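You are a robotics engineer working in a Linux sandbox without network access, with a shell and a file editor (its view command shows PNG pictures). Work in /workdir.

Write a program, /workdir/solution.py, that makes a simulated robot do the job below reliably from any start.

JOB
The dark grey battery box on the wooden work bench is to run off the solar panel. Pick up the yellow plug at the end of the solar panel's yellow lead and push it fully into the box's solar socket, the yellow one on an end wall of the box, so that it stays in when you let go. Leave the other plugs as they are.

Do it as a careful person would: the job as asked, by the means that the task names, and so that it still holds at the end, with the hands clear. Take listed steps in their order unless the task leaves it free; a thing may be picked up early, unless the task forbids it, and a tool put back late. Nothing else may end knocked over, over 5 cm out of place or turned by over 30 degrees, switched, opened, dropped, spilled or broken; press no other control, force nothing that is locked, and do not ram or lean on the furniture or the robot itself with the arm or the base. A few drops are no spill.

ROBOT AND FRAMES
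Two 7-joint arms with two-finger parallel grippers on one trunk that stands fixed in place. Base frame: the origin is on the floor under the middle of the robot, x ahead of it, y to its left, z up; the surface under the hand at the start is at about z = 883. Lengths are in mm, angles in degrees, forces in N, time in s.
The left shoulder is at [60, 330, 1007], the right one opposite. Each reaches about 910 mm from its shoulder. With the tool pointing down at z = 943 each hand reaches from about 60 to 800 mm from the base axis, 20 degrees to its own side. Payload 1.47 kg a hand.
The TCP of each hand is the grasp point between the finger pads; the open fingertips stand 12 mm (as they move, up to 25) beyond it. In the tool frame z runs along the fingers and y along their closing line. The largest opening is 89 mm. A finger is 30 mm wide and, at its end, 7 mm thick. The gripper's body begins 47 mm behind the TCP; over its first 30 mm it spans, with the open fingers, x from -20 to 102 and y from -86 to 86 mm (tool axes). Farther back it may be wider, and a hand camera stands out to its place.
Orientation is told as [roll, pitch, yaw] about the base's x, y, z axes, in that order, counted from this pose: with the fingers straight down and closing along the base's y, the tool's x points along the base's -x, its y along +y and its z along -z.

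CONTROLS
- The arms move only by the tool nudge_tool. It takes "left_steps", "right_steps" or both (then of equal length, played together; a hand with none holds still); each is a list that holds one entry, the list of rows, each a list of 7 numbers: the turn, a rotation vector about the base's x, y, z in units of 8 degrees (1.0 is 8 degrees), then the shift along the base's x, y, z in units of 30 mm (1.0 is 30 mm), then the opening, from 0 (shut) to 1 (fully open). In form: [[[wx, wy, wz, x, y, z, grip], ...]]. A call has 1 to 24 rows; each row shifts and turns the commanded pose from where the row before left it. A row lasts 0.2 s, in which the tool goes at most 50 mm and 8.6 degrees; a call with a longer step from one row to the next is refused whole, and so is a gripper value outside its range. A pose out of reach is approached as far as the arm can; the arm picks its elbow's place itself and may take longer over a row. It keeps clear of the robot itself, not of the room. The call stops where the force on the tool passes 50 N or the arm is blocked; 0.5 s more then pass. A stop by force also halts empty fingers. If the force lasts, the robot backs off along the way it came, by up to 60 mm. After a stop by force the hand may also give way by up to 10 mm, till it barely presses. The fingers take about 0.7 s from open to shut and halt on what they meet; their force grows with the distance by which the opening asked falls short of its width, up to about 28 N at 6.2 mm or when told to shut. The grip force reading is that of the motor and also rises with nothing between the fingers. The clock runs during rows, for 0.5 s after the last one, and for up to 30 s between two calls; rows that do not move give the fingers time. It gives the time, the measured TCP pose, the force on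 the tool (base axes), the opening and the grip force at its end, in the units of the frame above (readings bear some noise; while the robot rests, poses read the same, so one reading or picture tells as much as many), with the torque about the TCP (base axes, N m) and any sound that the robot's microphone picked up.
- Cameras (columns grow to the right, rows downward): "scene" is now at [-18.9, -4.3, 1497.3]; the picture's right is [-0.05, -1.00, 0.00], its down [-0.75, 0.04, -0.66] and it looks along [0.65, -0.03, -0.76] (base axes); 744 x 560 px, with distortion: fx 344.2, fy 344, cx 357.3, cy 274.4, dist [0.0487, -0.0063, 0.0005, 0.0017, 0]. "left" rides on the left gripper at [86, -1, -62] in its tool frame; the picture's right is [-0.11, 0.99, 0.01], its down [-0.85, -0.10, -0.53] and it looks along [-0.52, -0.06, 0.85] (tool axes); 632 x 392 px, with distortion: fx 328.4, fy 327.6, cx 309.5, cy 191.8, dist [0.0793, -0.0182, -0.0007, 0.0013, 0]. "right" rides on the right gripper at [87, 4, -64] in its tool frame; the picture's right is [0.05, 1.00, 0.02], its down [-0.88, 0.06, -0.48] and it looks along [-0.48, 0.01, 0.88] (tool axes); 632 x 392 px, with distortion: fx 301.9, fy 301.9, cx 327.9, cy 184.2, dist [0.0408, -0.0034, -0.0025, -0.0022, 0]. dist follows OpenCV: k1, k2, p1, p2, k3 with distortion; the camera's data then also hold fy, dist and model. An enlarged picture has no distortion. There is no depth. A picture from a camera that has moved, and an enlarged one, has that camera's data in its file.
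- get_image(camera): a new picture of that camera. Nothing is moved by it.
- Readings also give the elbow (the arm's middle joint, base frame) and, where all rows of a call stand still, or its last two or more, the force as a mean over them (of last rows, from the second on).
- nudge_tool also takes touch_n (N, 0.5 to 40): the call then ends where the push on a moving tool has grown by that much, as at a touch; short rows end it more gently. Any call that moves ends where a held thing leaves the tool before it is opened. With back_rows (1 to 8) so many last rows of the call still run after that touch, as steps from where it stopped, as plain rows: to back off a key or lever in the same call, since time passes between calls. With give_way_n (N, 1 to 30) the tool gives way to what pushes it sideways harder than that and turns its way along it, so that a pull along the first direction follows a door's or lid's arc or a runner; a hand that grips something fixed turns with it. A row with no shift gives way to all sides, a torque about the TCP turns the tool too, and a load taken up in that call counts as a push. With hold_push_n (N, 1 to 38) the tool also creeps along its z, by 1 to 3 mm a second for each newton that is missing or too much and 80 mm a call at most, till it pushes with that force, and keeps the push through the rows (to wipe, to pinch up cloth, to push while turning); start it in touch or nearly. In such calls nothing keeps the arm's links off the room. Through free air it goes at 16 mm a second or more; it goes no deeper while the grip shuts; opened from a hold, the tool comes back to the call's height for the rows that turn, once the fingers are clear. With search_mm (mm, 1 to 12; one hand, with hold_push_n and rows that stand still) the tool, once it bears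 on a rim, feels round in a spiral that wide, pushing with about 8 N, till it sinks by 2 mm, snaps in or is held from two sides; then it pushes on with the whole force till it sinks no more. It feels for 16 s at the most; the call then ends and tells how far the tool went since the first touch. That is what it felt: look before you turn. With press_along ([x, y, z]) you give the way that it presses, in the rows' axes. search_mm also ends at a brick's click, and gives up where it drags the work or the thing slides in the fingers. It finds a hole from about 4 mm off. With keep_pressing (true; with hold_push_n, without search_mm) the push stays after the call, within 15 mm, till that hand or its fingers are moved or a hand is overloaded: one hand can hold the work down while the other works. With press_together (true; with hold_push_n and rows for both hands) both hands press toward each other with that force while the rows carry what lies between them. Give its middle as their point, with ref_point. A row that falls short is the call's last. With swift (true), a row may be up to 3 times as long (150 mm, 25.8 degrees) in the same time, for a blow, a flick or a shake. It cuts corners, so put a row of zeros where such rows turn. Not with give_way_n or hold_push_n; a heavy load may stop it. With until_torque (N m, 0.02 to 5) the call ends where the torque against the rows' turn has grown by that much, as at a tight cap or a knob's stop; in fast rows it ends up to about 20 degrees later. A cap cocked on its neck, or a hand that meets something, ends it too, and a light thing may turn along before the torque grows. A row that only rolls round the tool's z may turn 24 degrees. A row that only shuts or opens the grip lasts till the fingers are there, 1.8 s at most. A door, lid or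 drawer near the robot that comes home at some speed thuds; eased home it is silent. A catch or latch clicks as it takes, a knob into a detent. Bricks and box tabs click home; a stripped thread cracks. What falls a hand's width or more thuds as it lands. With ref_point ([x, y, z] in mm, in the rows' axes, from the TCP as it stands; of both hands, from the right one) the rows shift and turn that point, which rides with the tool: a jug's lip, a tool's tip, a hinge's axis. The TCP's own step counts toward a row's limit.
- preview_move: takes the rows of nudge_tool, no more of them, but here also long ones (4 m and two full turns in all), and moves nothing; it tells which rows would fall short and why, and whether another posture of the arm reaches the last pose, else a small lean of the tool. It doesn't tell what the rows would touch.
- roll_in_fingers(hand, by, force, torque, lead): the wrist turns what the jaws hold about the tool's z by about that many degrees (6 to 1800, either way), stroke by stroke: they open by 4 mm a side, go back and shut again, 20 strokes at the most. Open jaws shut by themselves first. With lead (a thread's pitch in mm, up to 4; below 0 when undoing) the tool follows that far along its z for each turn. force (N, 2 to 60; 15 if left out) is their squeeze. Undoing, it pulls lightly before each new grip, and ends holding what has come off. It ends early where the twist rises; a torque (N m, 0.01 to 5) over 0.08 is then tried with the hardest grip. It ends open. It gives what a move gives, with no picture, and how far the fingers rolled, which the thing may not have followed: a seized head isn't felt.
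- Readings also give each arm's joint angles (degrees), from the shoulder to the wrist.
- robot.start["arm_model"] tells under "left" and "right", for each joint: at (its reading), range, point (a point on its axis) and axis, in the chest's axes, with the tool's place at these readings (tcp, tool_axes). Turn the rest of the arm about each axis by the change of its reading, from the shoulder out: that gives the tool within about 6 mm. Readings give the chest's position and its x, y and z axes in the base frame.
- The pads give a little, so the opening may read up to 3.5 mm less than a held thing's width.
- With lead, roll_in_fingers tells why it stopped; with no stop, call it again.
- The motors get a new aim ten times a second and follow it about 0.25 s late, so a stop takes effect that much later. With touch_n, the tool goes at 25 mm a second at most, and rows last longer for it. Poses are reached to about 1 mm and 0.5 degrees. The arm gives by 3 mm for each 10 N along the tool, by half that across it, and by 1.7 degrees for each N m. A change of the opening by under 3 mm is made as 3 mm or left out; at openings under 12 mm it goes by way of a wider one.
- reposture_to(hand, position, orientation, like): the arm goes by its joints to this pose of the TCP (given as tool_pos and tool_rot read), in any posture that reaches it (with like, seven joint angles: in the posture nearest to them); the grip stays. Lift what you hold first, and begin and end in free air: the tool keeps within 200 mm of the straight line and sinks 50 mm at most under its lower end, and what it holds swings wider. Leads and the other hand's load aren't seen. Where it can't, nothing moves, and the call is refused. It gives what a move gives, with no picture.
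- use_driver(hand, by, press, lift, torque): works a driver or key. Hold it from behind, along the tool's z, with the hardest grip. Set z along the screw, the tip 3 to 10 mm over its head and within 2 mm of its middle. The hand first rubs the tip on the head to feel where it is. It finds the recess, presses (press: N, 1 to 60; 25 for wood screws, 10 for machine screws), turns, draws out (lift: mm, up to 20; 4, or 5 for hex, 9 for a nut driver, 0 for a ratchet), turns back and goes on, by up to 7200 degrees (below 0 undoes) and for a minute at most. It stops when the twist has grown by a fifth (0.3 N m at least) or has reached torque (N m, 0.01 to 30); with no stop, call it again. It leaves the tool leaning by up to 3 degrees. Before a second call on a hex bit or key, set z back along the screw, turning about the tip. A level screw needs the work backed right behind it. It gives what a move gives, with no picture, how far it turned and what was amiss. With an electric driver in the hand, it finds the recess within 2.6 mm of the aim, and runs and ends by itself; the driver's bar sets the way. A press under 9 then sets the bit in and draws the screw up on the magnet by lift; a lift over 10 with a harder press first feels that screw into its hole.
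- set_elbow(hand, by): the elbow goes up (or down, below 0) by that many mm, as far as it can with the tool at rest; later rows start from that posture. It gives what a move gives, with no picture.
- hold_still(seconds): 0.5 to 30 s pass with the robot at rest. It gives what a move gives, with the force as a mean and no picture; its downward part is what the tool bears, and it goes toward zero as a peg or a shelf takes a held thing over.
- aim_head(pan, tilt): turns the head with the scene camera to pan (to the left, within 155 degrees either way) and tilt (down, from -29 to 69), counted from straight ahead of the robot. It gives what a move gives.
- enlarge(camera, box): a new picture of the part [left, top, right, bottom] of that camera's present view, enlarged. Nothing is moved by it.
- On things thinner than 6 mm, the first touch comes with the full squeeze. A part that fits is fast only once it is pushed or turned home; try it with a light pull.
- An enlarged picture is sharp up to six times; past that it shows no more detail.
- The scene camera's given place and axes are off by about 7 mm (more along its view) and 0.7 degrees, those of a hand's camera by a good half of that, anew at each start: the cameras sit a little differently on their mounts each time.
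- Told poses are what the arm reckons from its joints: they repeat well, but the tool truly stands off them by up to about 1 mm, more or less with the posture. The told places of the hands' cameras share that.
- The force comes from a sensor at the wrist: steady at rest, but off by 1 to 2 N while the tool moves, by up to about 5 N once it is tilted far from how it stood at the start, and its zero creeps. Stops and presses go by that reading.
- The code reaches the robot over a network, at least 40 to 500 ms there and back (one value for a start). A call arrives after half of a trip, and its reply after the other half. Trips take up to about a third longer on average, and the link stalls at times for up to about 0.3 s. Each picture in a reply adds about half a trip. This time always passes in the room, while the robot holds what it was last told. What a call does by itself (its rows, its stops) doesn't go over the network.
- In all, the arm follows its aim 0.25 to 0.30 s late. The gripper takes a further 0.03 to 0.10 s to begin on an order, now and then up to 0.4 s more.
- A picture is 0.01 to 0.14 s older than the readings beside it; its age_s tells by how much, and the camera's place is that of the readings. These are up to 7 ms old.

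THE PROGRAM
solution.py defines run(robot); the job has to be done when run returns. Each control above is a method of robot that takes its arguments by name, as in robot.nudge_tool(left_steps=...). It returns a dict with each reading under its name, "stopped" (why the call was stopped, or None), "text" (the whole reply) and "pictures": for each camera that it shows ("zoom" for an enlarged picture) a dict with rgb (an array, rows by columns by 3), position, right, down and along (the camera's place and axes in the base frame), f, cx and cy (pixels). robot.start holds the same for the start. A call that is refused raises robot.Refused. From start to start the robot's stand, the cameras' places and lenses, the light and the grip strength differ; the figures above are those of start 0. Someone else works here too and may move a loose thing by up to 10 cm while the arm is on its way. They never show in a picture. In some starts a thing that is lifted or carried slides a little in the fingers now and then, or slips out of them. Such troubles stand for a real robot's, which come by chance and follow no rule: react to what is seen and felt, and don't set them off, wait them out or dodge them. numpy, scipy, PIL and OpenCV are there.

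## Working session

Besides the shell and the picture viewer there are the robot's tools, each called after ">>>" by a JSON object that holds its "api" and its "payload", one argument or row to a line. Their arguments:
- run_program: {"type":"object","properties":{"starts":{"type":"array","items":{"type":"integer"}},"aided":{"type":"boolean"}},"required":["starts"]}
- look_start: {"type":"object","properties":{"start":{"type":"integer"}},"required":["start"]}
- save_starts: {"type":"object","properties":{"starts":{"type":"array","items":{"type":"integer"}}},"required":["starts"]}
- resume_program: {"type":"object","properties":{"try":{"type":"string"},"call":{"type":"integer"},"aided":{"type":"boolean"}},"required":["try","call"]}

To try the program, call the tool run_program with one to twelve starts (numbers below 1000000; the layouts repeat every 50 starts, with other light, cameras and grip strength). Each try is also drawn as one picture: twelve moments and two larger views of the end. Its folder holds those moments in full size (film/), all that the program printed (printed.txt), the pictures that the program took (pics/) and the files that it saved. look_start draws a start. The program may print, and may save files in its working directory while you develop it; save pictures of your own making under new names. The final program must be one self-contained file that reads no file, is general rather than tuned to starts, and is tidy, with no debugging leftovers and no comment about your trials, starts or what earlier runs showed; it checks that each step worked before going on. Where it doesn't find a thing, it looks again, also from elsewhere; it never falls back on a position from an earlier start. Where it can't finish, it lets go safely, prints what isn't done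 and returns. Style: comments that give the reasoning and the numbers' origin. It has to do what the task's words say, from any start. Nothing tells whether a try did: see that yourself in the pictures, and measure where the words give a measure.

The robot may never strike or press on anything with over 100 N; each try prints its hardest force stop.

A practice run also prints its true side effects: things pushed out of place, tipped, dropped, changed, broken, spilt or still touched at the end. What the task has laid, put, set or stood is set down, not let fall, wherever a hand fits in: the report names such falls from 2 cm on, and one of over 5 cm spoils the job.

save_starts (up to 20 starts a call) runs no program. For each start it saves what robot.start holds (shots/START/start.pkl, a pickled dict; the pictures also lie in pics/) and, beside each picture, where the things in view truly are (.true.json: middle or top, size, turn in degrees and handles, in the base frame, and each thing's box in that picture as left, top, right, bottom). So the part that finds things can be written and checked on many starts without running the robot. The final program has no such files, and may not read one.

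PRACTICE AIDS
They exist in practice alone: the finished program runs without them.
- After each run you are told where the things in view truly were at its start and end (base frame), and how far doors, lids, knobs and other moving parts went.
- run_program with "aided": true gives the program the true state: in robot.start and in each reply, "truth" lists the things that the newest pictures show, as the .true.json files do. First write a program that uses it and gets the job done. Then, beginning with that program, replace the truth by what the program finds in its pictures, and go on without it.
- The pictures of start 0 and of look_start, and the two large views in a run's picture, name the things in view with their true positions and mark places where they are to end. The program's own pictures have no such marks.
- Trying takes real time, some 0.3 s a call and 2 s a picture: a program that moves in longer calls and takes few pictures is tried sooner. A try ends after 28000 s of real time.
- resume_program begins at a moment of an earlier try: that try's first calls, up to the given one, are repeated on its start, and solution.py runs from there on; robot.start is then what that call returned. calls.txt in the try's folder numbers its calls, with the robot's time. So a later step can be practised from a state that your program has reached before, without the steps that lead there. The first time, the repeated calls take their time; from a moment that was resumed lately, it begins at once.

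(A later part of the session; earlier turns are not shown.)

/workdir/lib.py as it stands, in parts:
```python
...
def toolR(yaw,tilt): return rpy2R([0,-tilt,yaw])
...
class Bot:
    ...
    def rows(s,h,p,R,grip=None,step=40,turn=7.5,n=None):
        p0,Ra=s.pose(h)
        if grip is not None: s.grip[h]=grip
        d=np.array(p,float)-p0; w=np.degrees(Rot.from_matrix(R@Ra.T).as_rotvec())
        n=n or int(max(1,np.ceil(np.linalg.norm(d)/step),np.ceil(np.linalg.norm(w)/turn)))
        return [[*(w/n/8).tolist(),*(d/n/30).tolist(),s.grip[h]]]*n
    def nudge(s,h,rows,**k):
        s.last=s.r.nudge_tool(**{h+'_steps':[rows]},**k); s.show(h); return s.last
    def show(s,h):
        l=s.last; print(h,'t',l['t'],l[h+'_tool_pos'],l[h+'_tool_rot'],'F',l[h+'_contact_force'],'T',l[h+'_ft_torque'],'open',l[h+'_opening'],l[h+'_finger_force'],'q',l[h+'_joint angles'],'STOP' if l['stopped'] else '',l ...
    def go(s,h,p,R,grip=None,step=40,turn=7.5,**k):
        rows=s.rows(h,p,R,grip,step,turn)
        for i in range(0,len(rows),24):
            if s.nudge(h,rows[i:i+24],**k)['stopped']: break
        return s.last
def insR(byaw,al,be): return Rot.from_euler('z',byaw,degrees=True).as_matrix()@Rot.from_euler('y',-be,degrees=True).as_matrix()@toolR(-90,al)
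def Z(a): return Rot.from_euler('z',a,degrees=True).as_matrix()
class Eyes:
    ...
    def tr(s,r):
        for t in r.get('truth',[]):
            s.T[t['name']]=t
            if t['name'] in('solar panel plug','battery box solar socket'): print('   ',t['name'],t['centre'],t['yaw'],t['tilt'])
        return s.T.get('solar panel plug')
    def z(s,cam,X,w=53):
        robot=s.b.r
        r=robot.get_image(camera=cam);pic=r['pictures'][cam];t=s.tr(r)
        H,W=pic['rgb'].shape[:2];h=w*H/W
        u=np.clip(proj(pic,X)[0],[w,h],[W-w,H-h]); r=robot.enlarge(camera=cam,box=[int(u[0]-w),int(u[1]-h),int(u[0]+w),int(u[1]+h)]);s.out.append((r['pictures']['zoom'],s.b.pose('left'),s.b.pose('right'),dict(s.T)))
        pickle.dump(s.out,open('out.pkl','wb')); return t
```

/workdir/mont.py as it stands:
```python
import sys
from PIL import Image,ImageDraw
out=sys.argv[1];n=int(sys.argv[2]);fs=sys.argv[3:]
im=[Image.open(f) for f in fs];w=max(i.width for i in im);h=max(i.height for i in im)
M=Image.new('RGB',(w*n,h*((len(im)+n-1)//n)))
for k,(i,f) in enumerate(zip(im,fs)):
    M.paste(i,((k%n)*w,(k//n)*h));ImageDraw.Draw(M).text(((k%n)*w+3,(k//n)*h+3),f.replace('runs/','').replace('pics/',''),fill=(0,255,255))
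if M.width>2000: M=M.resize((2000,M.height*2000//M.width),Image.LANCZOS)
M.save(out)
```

>>> {"api": "run_program", "payload": {
  "starts": [0],
  "aided": true
}}

```text
start 0: the program ran to its end; ended at 50 s after 49 calls; force stops 0; side effects: battery box handle is still touched; solar panel plug is still touched; picture: runs/008_start0/film.png
truly, at the start (base frame, mm): solar panel plug middle [532.0, 101.0, 888.0], turned -40.0 degrees; battery box solar socket middle [760.0, -95.0, 951.0], turned 3.0 degrees; modem plug middle [521.0, -183.0, 888.0], turned -36.0 degrees; work light plug middle [524.0, -88.0, 888.0], turned -156.0 degrees; solar panel lead middle [573.0, 158.0, 885.0]; battery box switch middle [665.0, -264.0, 986.0], turned to -13.0 degrees (shut -13.0, open 13.0); battery box lid middle [729.0, -232.0, 1040.0], turned to -0.0 degrees (shut 0.0, open 112.0); fan plug middle [569.0, -322.0, 888.0], turned -177.0 degrees; red charger plug middle [616.0, -123.0, 888.0], turned -146.0 degrees; battery box handle middle [752.0, -230.0, 1053.0], turned to -0.0 degrees (shut 0.0, open 90.0); water glass middle [564.0, 403.0, 933.0], turned -85.0 degrees; test lamp head middle [774.0, 281.0, 1349.0], turned to -0.0 degrees (shut 0.0, open 75.0)
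truly, at the end (base frame, mm): solar panel plug middle [761.0, -70.0, 951.0], turned -180.0 degrees; battery box solar socket middle [760.0, -95.0, 951.0], turned 3.0 degrees; red charger lead middle [766.0, -55.0, 886.0]; battery box handle middle [752.0, -230.0, 1053.0], turned to -0.0 degrees (shut 0.0, open 90.0); battery box lid middle [730.0, -232.0, 1040.0], turned to -0.0 degrees (shut 0.0, open 112.0); battery box middle [728.0, -236.0, 956.0], turned -87.0 degrees; work light lead middle [644.0, 18.0, 885.0]; red charger plug middle [616.0, -123.0, 888.0], turned -146.0 degrees; battery box switch middle [665.0, -264.0, 986.0], turned to -13.0 degrees (shut -13.0, open 13.0); work light middle [888.0, 27.0, 972.0], turned -87.0 degrees; solar panel lead middle [677.0, 104.0, 896.0]; work light plug middle [524.0, -88.0, 888.0], turned -156.0 degrees; modem plug middle [521.0, -183.0, 888.0], turned -36.0 degrees; fan lead middle [658.0, -329.0, 885.0]; test lamp switch middle [910.0, 98.0, 1127.0], turned to -13.0 degrees (shut -13.0, open 13.0); fan plug middle [569.0, -322.0, 888.0], turned -177.0 degrees
truly, parts that move: battery box switch turns from -13 (shut) to 13 (open) degrees: -13 at the start, -13 to -13 on the way, -13 at the end; battery box lid turns from 0 (shut) to 112 (open) degrees: -0 at the start, -0 to -0 on the way, -0 at the end; battery box handle turns from 0 (shut) to 90 (open) degrees: -0 at the start, -0 to -0 on the way, -0 at the end; test lamp head turns from 0 (shut) to 75 (open) degrees: -0 at the start, -0 to -0 on the way, -0 at the end; work light switch turns from -13 (shut) to 13 (open) degrees: -13 at the start, -13 to -13 on the way, -13 at the end; test lamp switch turns from -13 (shut) to 13 (open) degrees: -13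 at the start, -13 to -13 on the way, -13 at the end
.0] -177.0 91
    battery box solar socket [760.0, -95.0, 951.0] 3.0 90
left t 39.7 [739.5, -55.7, 957.2] [-78.8, 16.6, 34.9] F [-0.8, -0.2, -0.6] T [0.03, -0.03, 0.09] open 10.7 28.0 q [-9.6, 82.4, 73.8, 47.6, -175.5, -22.5, 25.6]   []

    solar panel plug [759.0, -66.0, 951.0] -180.0 90
    battery box solar socket [760.0, -95.0, 951.0] 3.0 90
left t 41.1 [739.6, -56.9, 957.2] [-78.9, 16.6, 34.9] F [-1.7, 0.9, 0.2] T [-0.05, -0.07, 0.07] open 10.7 27.5 q [-9.2, 82.5, 73.8, 47.1, -175.4, -22.6, 25.5]   []

    solar panel plug [759.0, -68.0, 951.0] -180.0 90
    battery box solar socket [760.0, -95.0, 951.0] 3.0 90
left t 42.5 [739.7, -58.2, 957.1] [-78.9, 16.6, 34.9] F [-2.8, 3.2, 0.6] T [-0.04, -0.06, 0.05] open 10.7 27.5 q [-9.0, 82.5, 73.7, 46.9, -175.3, -22.6, 25.5]   []

    solar panel plug [760.0, -68.0, 951.0] -180.0 90
    battery box solar socket [760.0, -95.0, 951.0] 3.0 90
left t 43.8 [739.8, -59.1, 957.2] [-78.9, 16.6, 35.0] F [-4.3, 5.3, 0.8] T [-0.04, -0.06, 0.08] open 10.7 27.9 q [-8.8, 82.5, 73.5, 46.7, -175.2, -22.6, 25.6]   []

    solar panel plug [760.0, -69.0, 951.0] -180.0 90
    battery box solar socket [760.0, -95.0, 951.0] 3.0 90
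left t 45.2 [739.6, -59.9, 957.2] [-78.8, 16.6, 35.0] F [-5.6, 7.4, 1.1] T [0.0, -0.04, 0.09] open 10.7 27.6 q [-8.7, 82.4, 73.4, 46.6, -175.1, -22.5, 25.6]   []

    solar panel plug [760.0, -70.0, 951.0] -180.0 90
    battery box solar socket [760.0, -95.0, 951.0] 3.0 90
left t 46.6 [740.6, -60.1, 957.0] [-78.7, 16.5, 35.2] F [-7.6, 10.6, 1.0] T [0.0, -0.05, 0.12] open 10.7 28.1 q [-8.5, 82.3, 73.1, 46.5, -175.0, -22.4, 25.8]   []

    solar panel plug [760.0, -70.0, 951.0] -180.0 90
    battery box solar socket [760.0, -95.0, 951.0] 3.0 90
left t 48.0 [740.8, -60.2, 956.9] [-78.7, 16.5, 35.3] F [-9.7, 12.9, 1.2] T [0.0, -0.04, 0.15] open 10.7 28.3 q [-8.4, 82.2, 73.0, 46.4, -174.9, -22.3, 25.8]   []

    solar panel plug [760.0, -70.0, 951.0] -180.0 91
    battery box solar socket [760.0, -95.0, 951.0] 3.0 90
left t 49.4 [741.1, -60.5, 956.9] [-78.5, 16.5, 35.4] F [-13.5, 16.8, 1.6] T [0.03, -0.01, 0.24] open 10.7 28.4 q [-8.3, 82.0, 72.7, 46.4, -174.8, -22.2, 26.0]   []

    solar panel plug [761.0, -70.0, 951.0] -180.0 91
    battery box solar socket [760.0, -95.0, 951.0] 3.0 90
    solar panel plug [761.0, -70.0, 951.0] -180.0 91
    battery box solar socket [760.0, -95.0, 951.0] 3.0 90
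    solar panel plug [761.0, -70.0, 951.0] -180.0 91
    battery box solar socket [760.0, -95.0, 951.0] 3.0 90
```

```bash
cd /workdir; grep -v "socket" runs/008_start0/printed.txt | head -48 | cut -c1-220; python3 mont.py pics/a.png 3 runs/008_start0/pics/*zoom.png
```

```text
right t 1.6 [329.3, -330.1, 1230.1] [0.1, 0.0, 0.1] F [0.3, 0.4, -0.1] T [-0.03, 0.05, 0.01] open 88.8 0.0 q [61.8, -40.3, -29.3, 98.7, -20.5, 116.2, -150.8]   []
left t 5.0 [419.8, 148.6, 1149.3] [0.1, -0.2, 99.8] F [0.0, -0.1, -0.4] T [0.02, -0.01, 0.01] open 88.8 0.1 q [41.6, -12.6, -12.5, 99.8, -2.8, 92.7, -50.9]   []
left t 9.1 [479.5, 100.4, 1051.3] [0.0, 0.4, -129.9] F [-0.2, 0.3, -0.2] T [-0.05, -0.04, -0.01] open 88.8 0.1 q [32.7, -0.3, -3.8, 103.4, -0.4, 76.9, 79.0]   []
left t 11.3 [525.2, 93.6, 957.5] [0.2, 56.9, -129.8] F [0.1, 0.3, -0.7] T [0.04, -0.06, -0.06] open 24.1 0.1 q [50.0, 16.0, -2.0, 111.1, -58.1, 76.1, 125.6]   []
    solar panel plug [532.0, 101.0, 888.0] -40.0 90
left t 12.5 [525.1, 92.9, 914.8] [0.1, 57.0, -129.9] F [0.9, -0.2, -0.2] T [0.04, 0.05, 0.06] open 24.1 0.0 q [49.8, 20.1, -2.1, 112.3, -59.4, 73.2, 130.1]   []
    solar panel plug [532.0, 101.0, 888.0] -40.0 90
left t 14.8 [524.4, 92.9, 908.7] [-0.2, 57.0, -130.1] F [-0.3, -0.1, 0.2] T [0.04, -0.05, -0.07] open 24.1 0.0 q [49.8, 20.7, -2.1, 112.5, -59.5, 72.8, 130.7] STOP stopped in row 8 (left hand): the force on the tool chan
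left t 15.6 [524.5, 92.9, 908.7] [-0.2, 57.0, -130.1] F [-0.4, -0.1, -0.1] T [0.05, -0.06, -0.06] open 24.1 0.2 q [49.8, 20.7, -2.1, 112.5, -59.5, 72.8, 130.7]   []
left t 16.6 [524.4, 92.9, 908.7] [-0.2, 57.0, -130.1] F [-0.5, -0.1, -0.2] T [0.04, -0.06, -0.08] open 10.7 28.0 q [49.8, 20.7, -2.1, 112.5, -59.5, 72.8, 130.6]   []
    solar panel plug [531.0, 101.0, 888.0] -39.0 90
left t 17.7 [524.4, 92.3, 968.2] [-0.1, 57.0, -130.1] F [0.1, 0.7, -0.9] T [0.01, -0.04, -0.09] open 10.7 28.0 q [49.9, 15.2, -1.6, 110.6, -57.9, 77.2, 124.4]   []
    solar panel plug [531.0, 101.0, 948.0] -39.0 90
left t 22.4 [621.1, 50.4, 960.7] [-56.9, 40.0, 78.4] F [-0.6, -0.2, -0.3] T [0.0, -0.05, 0.02] open 11.1 28.0 q [-33.4, 26.2, 60.6, 113.7, -174.6, 10.8, 105.2]   []
left t 25.2 [737.6, -30.8, 960.0] [-78.7, 16.7, 37.8] F [-0.2, 0.6, 0.3] T [0.02, 0.01, -0.05] open 11.1 28.0 q [-17.8, 80.2, 75.1, 59.9, -176.3, -15.9, 26.9]   []
    solar panel plug [758.0, -40.0, 954.0] -173.0 91
right t 28.8 [658.5, -137.7, 1128.4] [45.1, 0.0, -86.9] F [-0.5, 0.7, -0.5] T [-0.07, -0.09, -0.08] open 0.0 22.2 q [47.2, 1.1, -27.6, 108.6, -24.0, 28.8, -56.5]   []
right t 29.7 [719.6, -137.1, 1089.3] [45.1, 0.1, -86.9] F [-0.1, 0.8, 0.2] T [-0.08, 0.01, -0.08] open 0.0 23.0 q [41.4, 14.5, -26.2, 100.4, -11.5, 23.2, -65.8]   []
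    solar panel plug [758.0, -40.0, 953.0] -174.0 91
    solar panel plug [758.0, -40.0, 953.0] -174.0 91
right t 31.9 [720.2, -137.4, 1078.5] [45.2, 0.0, -86.9] F [-0.1, 1.0, 1.2] T [-0.08, -0.04, -0.08] open 0.0 21.8 q [41.3, 15.0, -26.1, 101.5, -12.1, 21.5, -65.0] STOP stopped in row 7 (right hand): the force on the tool 
right t 34.1 [719.5, -137.1, 1076.1] [47.1, 0.0, -87.0] F [-7.6, -0.9, 24.3] T [-0.41, -0.23, -0.19] open 0.0 21.6 q [42.3, 14.9, -27.4, 103.4, -14.6, 18.2, -62.4]   []
 angles: [42.3, 14.9, -27.4, 103.4, -14.6, 18.2, -62.4]
right_elbow: [165.0, -267.0, 1277.9]
right joints allow a turn about the tool's z of: [290.0, -120.0]
chest position: [-0.9, 0.1, 1007.0]
chest axes: [[1.0, 0.0, 0.0008], [0.0, 1.0, -0.0001], [-0.0008, 0.0001, 1.0]]
head pan, tilt: [-3.0, 49.0]
    solar panel plug [757.0, -40.0, 954.0] -174.0 91
left t 36.4 [738.8, -51.9, 956.7] [-78.9, 16.6, 34.9] F [-0.3, 0.3, -0.2] T [-0.01, -0.03, -0.01] open 10.7 27.8 q [-10.7, 82.4, 74.2, 48.8, -175.7, -22.3, 25.5]   []
    solar panel plug [759.0, -62.0, 950.0] -177.0 91
    solar panel plug [759.0, -62.0, 950.0] -177.0 91
left t 38.4 [739.2, -53.9, 956.6] [-78.9, 16.6, 34.9] F [-0.2, -0.1, -0.3] T [-0.02, -0.05, 0.02] open 10.7 28.1 q [-10.1, 82.5, 74.0, 48.1, -175.6, -22.4, 25.5]   []

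    solar panel plug [759.0, -64.0, 950.0] -177.0 91
left t 39.7 [739.5, -55.7, 957.2] [-78.8, 16.6, 34.9] F [-0.8, -0.2, -0.6] T [0.03, -0.03, 0.09] open 10.7 28.0 q [-9.6, 82.4, 73.8, 47.6, -175.5, -22.5, 25.6]   []

    solar panel plug [759.0, -66.0, 951.0] -180.0 90
left t 41.1 [739.6, -56.9, 957.2] [-78.9, 16.6, 34.9] F [-1.7, 0.9, 0.2] T [-0.05, -0.07, 0.07] open 10.7 27.5 q [-9.2, 82.5, 73.8, 47.1, -175.4, -22.6, 25.5]   []

    solar panel plug [759.0, -68.0, 951.0] -180.0 90
left t 42.5 [739.7, -58.2, 957.1] [-78.9, 16.6, 34.9] F [-2.8, 3.2, 0.6] T [-0.04, -0.06, 0.05] open 10.7 27.5 q [-9.0, 82.5, 73.7, 46.9, -175.3, -22.6, 25.5]   []

    solar panel plug [760.0, -68.0, 951.0] -180.0 90
left t 43.8 [739.8, -59.1, 957.2] [-78.9, 16.6, 35.0] F [-4.3, 5.3, 0.8] T [-0.04, -0.06, 0.08] open 10.7 27.9 q [-8.8, 82.5, 73.5, 46.7, -175.2, -22.6, 25.6]   []

    solar panel plug [760.0, -69.0, 951.0] -180.0 90
left t 45.2 [739.6, -59.9, 957.2] [-78.8, 16.6, 35.0] F [-5.6, 7.4, 1.1] T [0.0, -0.04, 0.09] open 10.7 27.6 q [-8.7, 82.4, 73.4, 46.6, -175.1, -22.5, 25.6]   []
```

View /workdir/pics/a.png

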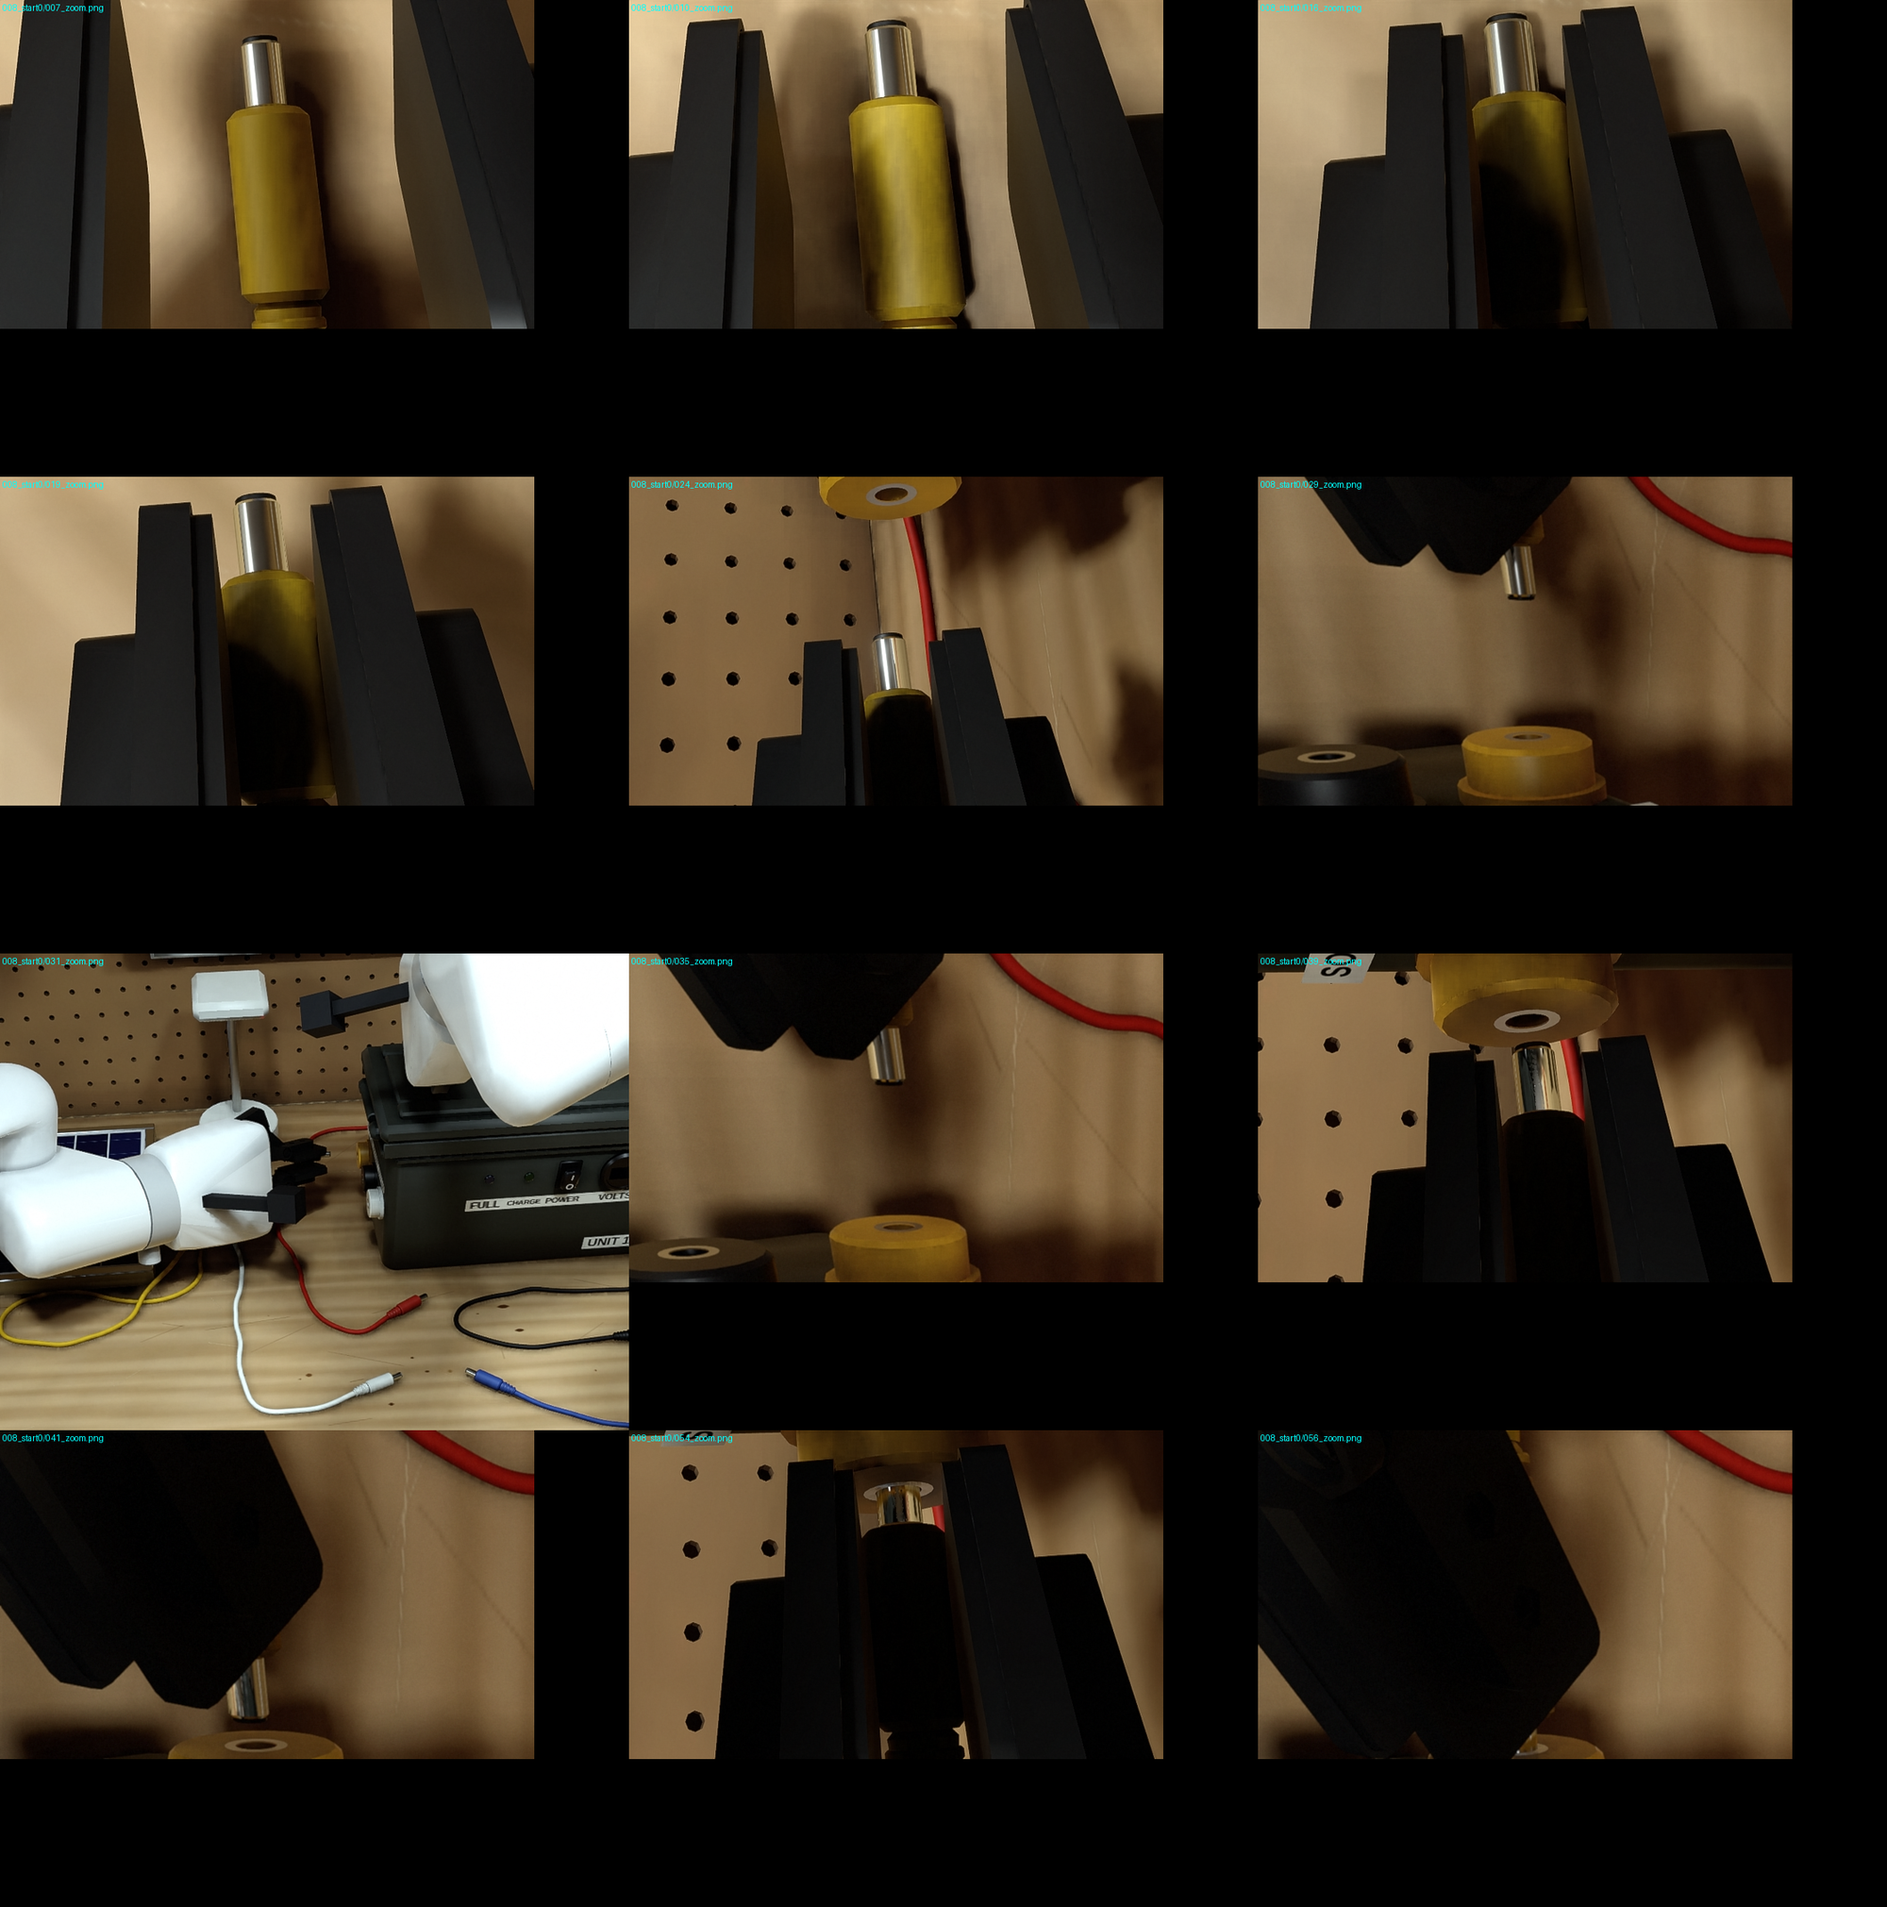

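```bash
cd /workdir; cat > e1.py <<'E'
def run(robot):
    b=Bot(robot);e=Eyes(b);z=e.z;b.grip={'left':0,'right':0}
    S=np.array([760,-95,951.]);by=3
    n=Z(by)@[0,1,0]
    r=b.last=robot.hold_still(seconds=.5);b.show('left');b.show('right')
    for i in range(14):
        F=np.array(r['left_contact_force']);ax=F@n;lat=F-ax*n
        d=lat*.2-(n*1.0 if i>1 else 0)
        r=b.nudge('left',[[0,0,0,*(d/30),0]]+[[0]*7]*2); print(r['text'].split('head pan')[1][20:],set(r)-set(robot.start) if i==0 else ''); e.tr(r)
        if r['left_contact_force'][1]>33: break
    z('left',S+n*25,90); z('right',S+n*15,70)
E
cat lib.py e1.py > solution.py; tail -6 runs/008_start0/calls.txt
```

```text
44 48.0 s nudge_tool
45 49.4 s nudge_tool
46 49.4 s get_image
47 49.5 s enlarge
48 49.6 s get_image
49 49.7 s enlarge
```

>>> {"api": "resume_program", "payload": {
  "try": "008_start0",
  "call": 49,
  "aided": true
}}

```text
start 0: the program ran to its end; ended at 68 s after 19 calls; force stops 0; side effects: battery box handle is still touched; battery box is still touched; solar panel plug is still touched; picture: runs/009_start0/film.png
truly, at the start (base frame, mm): solar panel plug middle [532.0, 101.0, 888.0], turned -40.0 degrees; battery box solar socket middle [760.0, -95.0, 951.0], turned 3.0 degrees; modem plug middle [521.0, -183.0, 888.0], turned -36.0 degrees; work light plug middle [524.0, -88.0, 888.0], turned -156.0 degrees; solar panel lead middle [573.0, 158.0, 885.0]; battery box switch middle [665.0, -264.0, 986.0], turned to -13.0 degrees (shut -13.0, open 13.0); battery box lid middle [729.0, -232.0, 1040.0], turned to -0.0 degrees (shut 0.0, open 112.0); fan plug middle [569.0, -322.0, 888.0], turned -177.0 degrees; red charger plug middle [616.0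, -123.0, 888.0], turned -146.0 degrees; battery box handle middle [752.0, -230.0, 1053.0], turned to -0.0 degrees (shut 0.0, open 90.0); water glass middle [564.0, 403.0, 933.0], turned -85.0 degrees; test lamp head middle [774.0, 281.0, 1349.0], turned to -0.0 degrees (shut 0.0, open 75.0)
truly, at the end (base frame, mm): solar panel plug middle [761.0, -78.0, 951.0], turned 180.0 degrees; battery box solar socket middle [762.0, -98.0, 951.0], turned 2.0 degrees; red charger lead middle [766.0, -55.0, 886.0]; battery box handle middle [752.0, -233.0, 1053.0], turned to -0.0 degrees (shut 0.0, open 90.0); battery box lid middle [730.0, -235.0, 1040.0], turned to -0.0 degrees (shut 0.0, open 112.0); battery box middle [728.0, -239.0, 956.0], turned -88.0 degrees; work light lead middle [644.0, 18.0, 885.0]; red charger plug middle [616.0, -123.0, 888.0], turned -146.0 degrees; battery box switch middle [666.0, -267.0, 986.0], turned to -13.0 degrees (shut -13.0, open 13.0); work light middle [888.0, 27.0, 972.0], turned -87.0 degrees; solar panel lead middle [678.0, 102.0, 896.0]; work light plug middle [524.0, -88.0, 888.0], turned -156.0 degrees; modem plug middle [521.0, -183.0, 888.0], turned -36.0 degrees; fan lead middle [658.0, -329.0, 885.0]; test lamp switch middle [910.0, 98.0, 1127.0], turned to -13.0 degrees (shut -13.0, open 13.0); fan plug middle [569.0, -322.0, 888.0], turned -177.0 degrees
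truly, parts that move: battery box switch turns from -13 (shut) to 13 (open) degrees: -13 at the start, -13 to -13 on the way, -13 at the end; battery box lid turns from 0 (shut) to 112 (open) degrees: -0 at the start, -0 to -0 on the way, -0 at the end; battery box handle turns from 0 (shut) to 90 (open) degrees: -0 at the start, -0 to -0 on the way, -0 at the end; test lamp head turns from 0 (shut) to 75 (open) degrees: -0 at the start, -0 to -0 on the way, -0 at the end; work light switch turns from -13 (shut) to 13 (open) degrees: -13 at the start, -13 to -13 on the way, -13 at the end; test lamp switch turns from -13 (shut) to 13 (open) degrees: -13 at the start, -13 to -13 on the way, -13 at the end

    battery box solar socket [760.0, -95.0, 951.0] 3.0 90
left t 59.0 [740.4, -65.3, 957.0] [-78.7, 16.3, 36.2] F [0.4, 10.8, 0.3] T [0.09, -0.04, 0.34] open 10.7 27.7 q [-9.0, 81.6, 72.7, 48.9, -174.4, -19.7, 25.7]   []

heard: snap 
    solar panel plug [760.0, -74.0, 951.0] -178.0 90
    battery box solar socket [760.0, -95.0, 951.0] 3.0 90
left t 60.1 [740.4, -65.6, 957.0] [-78.7, 16.3, 36.2] F [-0.2, 11.9, 0.6] T [0.11, -0.03, 0.33] open 10.7 27.9 q [-9.0, 81.6, 72.7, 48.9, -174.4, -19.6, 25.7]   []
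 
    solar panel plug [760.0, -75.0, 951.0] -178.0 90
    battery box solar socket [760.0, -95.0, 951.0] 3.0 90
left t 61.3 [740.5, -65.9, 956.7] [-78.7, 16.3, 36.2] F [-0.3, 12.2, 0.8] T [0.13, -0.02, 0.32] open 10.7 27.5 q [-8.9, 81.6, 72.6, 48.9, -174.4, -19.6, 25.7]   []
 
    solar panel plug [760.0, -75.0, 951.0] -178.0 90
    battery box solar socket [760.0, -95.0, 951.0] 3.0 90
left t 62.5 [740.8, -67.4, 956.7] [-78.7, 16.3, 36.2] F [-0.2, 12.9, 0.7] T [0.09, -0.02, 0.3] open 10.7 28.0 q [-8.4, 81.7, 72.5, 48.1, -174.3, -19.9, 25.8]   []
 
    solar panel plug [761.0, -76.0, 951.0] -179.0 90
    battery box solar socket [761.0, -96.0, 951.0] 2.0 90
left t 63.7 [740.8, -67.4, 956.7] [-78.7, 16.3, 36.2] F [-1.7, 14.7, 0.6] T [0.09, -0.03, 0.32] open 10.7 28.0 q [-8.4, 81.6, 72.4, 48.2, -174.2, -19.8, 25.8]   []
 
    solar panel plug [761.0, -76.0, 951.0] -179.0 90
    battery box solar socket [761.0, -96.0, 951.0] 2.0 90
left t 64.8 [740.9, -67.5, 956.7] [-78.6, 16.3, 36.3] F [-2.5, 16.4, 0.9] T [0.11, 0.0, 0.28] open 10.7 27.8 q [-8.4, 81.6, 72.4, 48.2, -174.1, -19.7, 25.8]   []
 
    solar panel plug [761.0, -76.0, 951.0] -179.0 90
    battery box solar socket [761.0, -96.0, 951.0] 2.0 90
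left t 66.0 [741.5, -69.3, 957.1] [-78.6, 16.3, 36.4] F [-0.9, 14.2, -0.5] T [0.1, 0.01, 0.35] open 10.7 27.8 q [-8.0, 81.5, 72.1, 47.7, -174.0, -19.8, 26.0]   []
 
    solar panel plug [761.0, -78.0, 951.0] 179.0 90
    battery box solar socket [762.0, -98.0, 951.0] 2.0 90
left t 67.2 [741.4, -69.3, 957.1] [-78.7, 16.3, 36.4] F [-0.8, 14.8, 0.3] T [0.09, -0.01, 0.36] open 10.7 27.7 q [-8.1, 81.6, 72.2, 47.9, -174.0, -19.6, 25.9]   []
 
    solar panel plug [761.0, -78.0, 951.0] 180.0 90
    battery box solar socket [762.0, -98.0, 951.0] 2.0 90
    solar panel plug [761.0, -78.0, 951.0] 180.0 90
    battery box solar socket [762.0, -98.0, 951.0] 2.0 90
    solar panel plug [761.0, -78.0, 951.0] 180.0 90
    battery box solar socket [762.0, -98.0, 951.0] 2.0 90
```

```bash
cd /workdir; grep -v "socket" runs/009_start0/printed.txt | grep -v '^ *$' | head -18 | cut -c1-150; python3 mont.py pics/a.png 2 runs/009_start0/pics/*zoom.png; ls runs/009_start0/pics
```

```text
left t 50.8 [741.1, -60.7, 956.9] [-78.6, 16.5, 35.4] F [-13.3, 16.7, 1.8] T [0.05, -0.01, 0.23] open 10.7 27.8 q [-8.3, 82.0, 72.7, 46.4, -174.8, -22
right t 50.8 [719.8, -137.1, 1076.1] [47.1, 0.0, -87.1] F [-5.6, -1.1, 23.6] T [-0.38, -0.27, -0.19] open 0.0 22.4 q [42.3, 15.0, -27.5, 103.3, -14.6,
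left t 51.9 [741.0, -60.8, 956.8] [-78.6, 16.4, 35.7] F [-4.9, 12.4, 0.2] T [0.05, -0.03, 0.2] open 10.7 27.5 q [-8.9, 81.9, 72.8, 47.6, -174.7, -21.3
 {'right_mean force', "left joints allow a turn about the tool's z of", 'left_mean force'}
    solar panel plug [761.0, -70.0, 951.0] -179.0 91
left t 53.1 [741.1, -60.9, 956.8] [-78.6, 16.4, 35.7] F [-4.9, 12.2, 0.0] T [0.02, -0.05, 0.21] open 10.7 27.9 q [-8.9, 81.9, 72.8, 47.6, -174.7, -21.
    solar panel plug [761.0, -70.0, 951.0] -179.0 91
left t 54.3 [741.0, -61.0, 956.8] [-78.6, 16.4, 35.9] F [-4.0, 12.7, 0.3] T [0.06, -0.03, 0.27] open 10.7 28.0 q [-9.2, 81.8, 72.8, 48.3, -174.7, -20.
    solar panel plug [761.0, -70.0, 951.0] -179.0 91
left t 55.4 [740.9, -61.1, 956.8] [-78.6, 16.3, 36.1] F [-2.6, 12.8, 0.2] T [0.05, -0.06, 0.31] open 10.7 27.7 q [-9.5, 81.7, 72.8, 48.9, -174.6, -20.
    solar panel plug [761.0, -70.0, 951.0] -179.0 91
left t 56.6 [740.7, -61.5, 956.8] [-78.6, 16.3, 36.1] F [-3.5, 13.8, 0.8] T [0.11, -0.02, 0.33] open 10.7 28.1 q [-9.4, 81.6, 72.8, 48.9, -174.5, -20.
    solar panel plug [760.0, -71.0, 951.0] -179.0 91
left t 57.8 [740.6, -62.5, 956.8] [-78.6, 16.3, 36.1] F [-4.5, 15.0, 0.7] T [0.09, -0.04, 0.36] open 10.7 27.6 q [-9.3, 81.6, 72.7, 48.9, -174.5, -20.
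    solar panel plug [760.0, -71.0, 951.0] -178.0 91
left t 59.0 [740.4, -65.3, 957.0] [-78.7, 16.3, 36.2] F [0.4, 10.8, 0.3] T [0.09, -0.04, 0.34] open 10.7 27.7 q [-9.0, 81.6, 72.7, 48.9, -174.4, -19.7
heard: snap 
    solar panel plug [760.0, -74.0, 951.0] -178.0 90
057_zoom.json
057_zoom.png
076_left.json
076_left.png
077_zoom.json
077_zoom.png
078_right.json
078_right.png
079_zoom.json
079_zoom.png
```

View /workdir/pics/a.png

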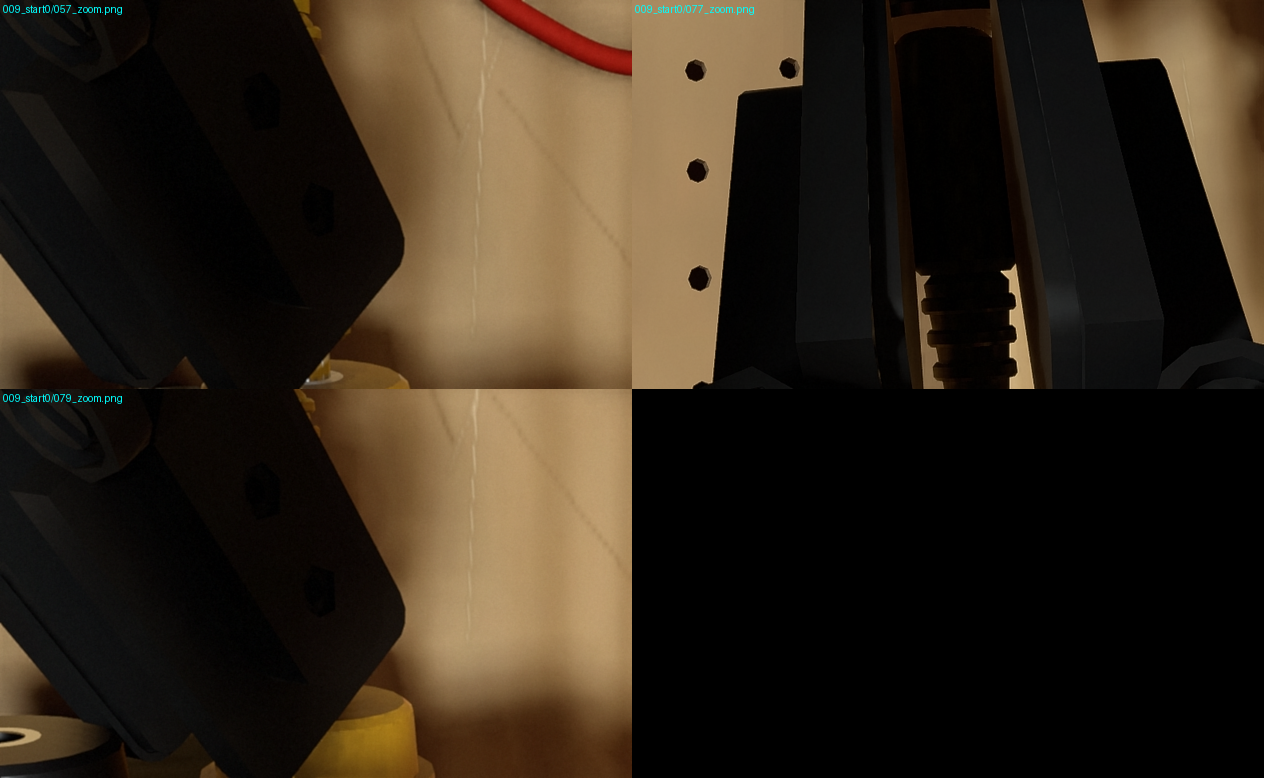

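```bash
cd /workdir; cat > e1.py <<'E'
def run(robot):
    b=Bot(robot);e=Eyes(b);z=e.z
    T={t['name']:t for t in robot.start['truth']}
    S=np.array(T['battery box solar socket']['centre']); P=np.array(T['solar panel plug']['centre'])
    by=T['battery box solar socket']['yaw']; py=max(0,T['solar panel plug']['yaw']+90)
    n=Z(by)@[0,1,0]
    al=13
    b.go('right',[330,-330,1230],toolR(0,0))
    b.go('left',P+[0,0,70],toolR(py,al),grip=11/89)
    loc=np.array([-17,0,25])
    F=S+6*n
    for (off,R) in (([-170,130,50],toolR(0,30)),([-120,100,60],insR(by,al,78)@Z(-45)),([-25,50,50],insR(by,al,78)),([0,40,0],insR(by,al,78)),([0,10,0],insR(by,al,78))):
        p=F+Z(by)@off-R@loc
        r=robot.preview_move(left_steps=[b.rows('left',p,R)]);print(r['text'],[k for k in r])
        r=b.go('left',p,R);print(r['left_elbow'],np.round(p,1))
    for d in (10,20,30,40,60):
        r=robot.preview_move(left_steps=[b.rows('left',p-d*n,R)]);print(d,r['text'])
    for i in range(6):
        b.nudge('left',[[0,0,0,.3/30,0,0,11/89]])
    for i in range(6):
        b.nudge('left',[[0,0,0,0,0,.3/30,11/89]])
    Rr=toolR(20,50)@Z(180)
    b.go('right',[400,-300,1230],toolR(-90,0))
    b.go('right',[500,-230,1200],Rr)
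    b.go('right',F+Z(by)@[13,50,145],Rr)
    z('right',F+10*n)
    robot.get_image(camera='scene')
E
cat lib.py e1.py > solution.py; python3 -c "
from lib import *
print(insR(0,13,78)@Z(-45))"
```

```text
[[ 0.00857271  0.30260424  0.95307774]
 [ 0.68898368  0.68898368 -0.22495105]
 [-0.72472615  0.65858345 -0.20258293]]
```

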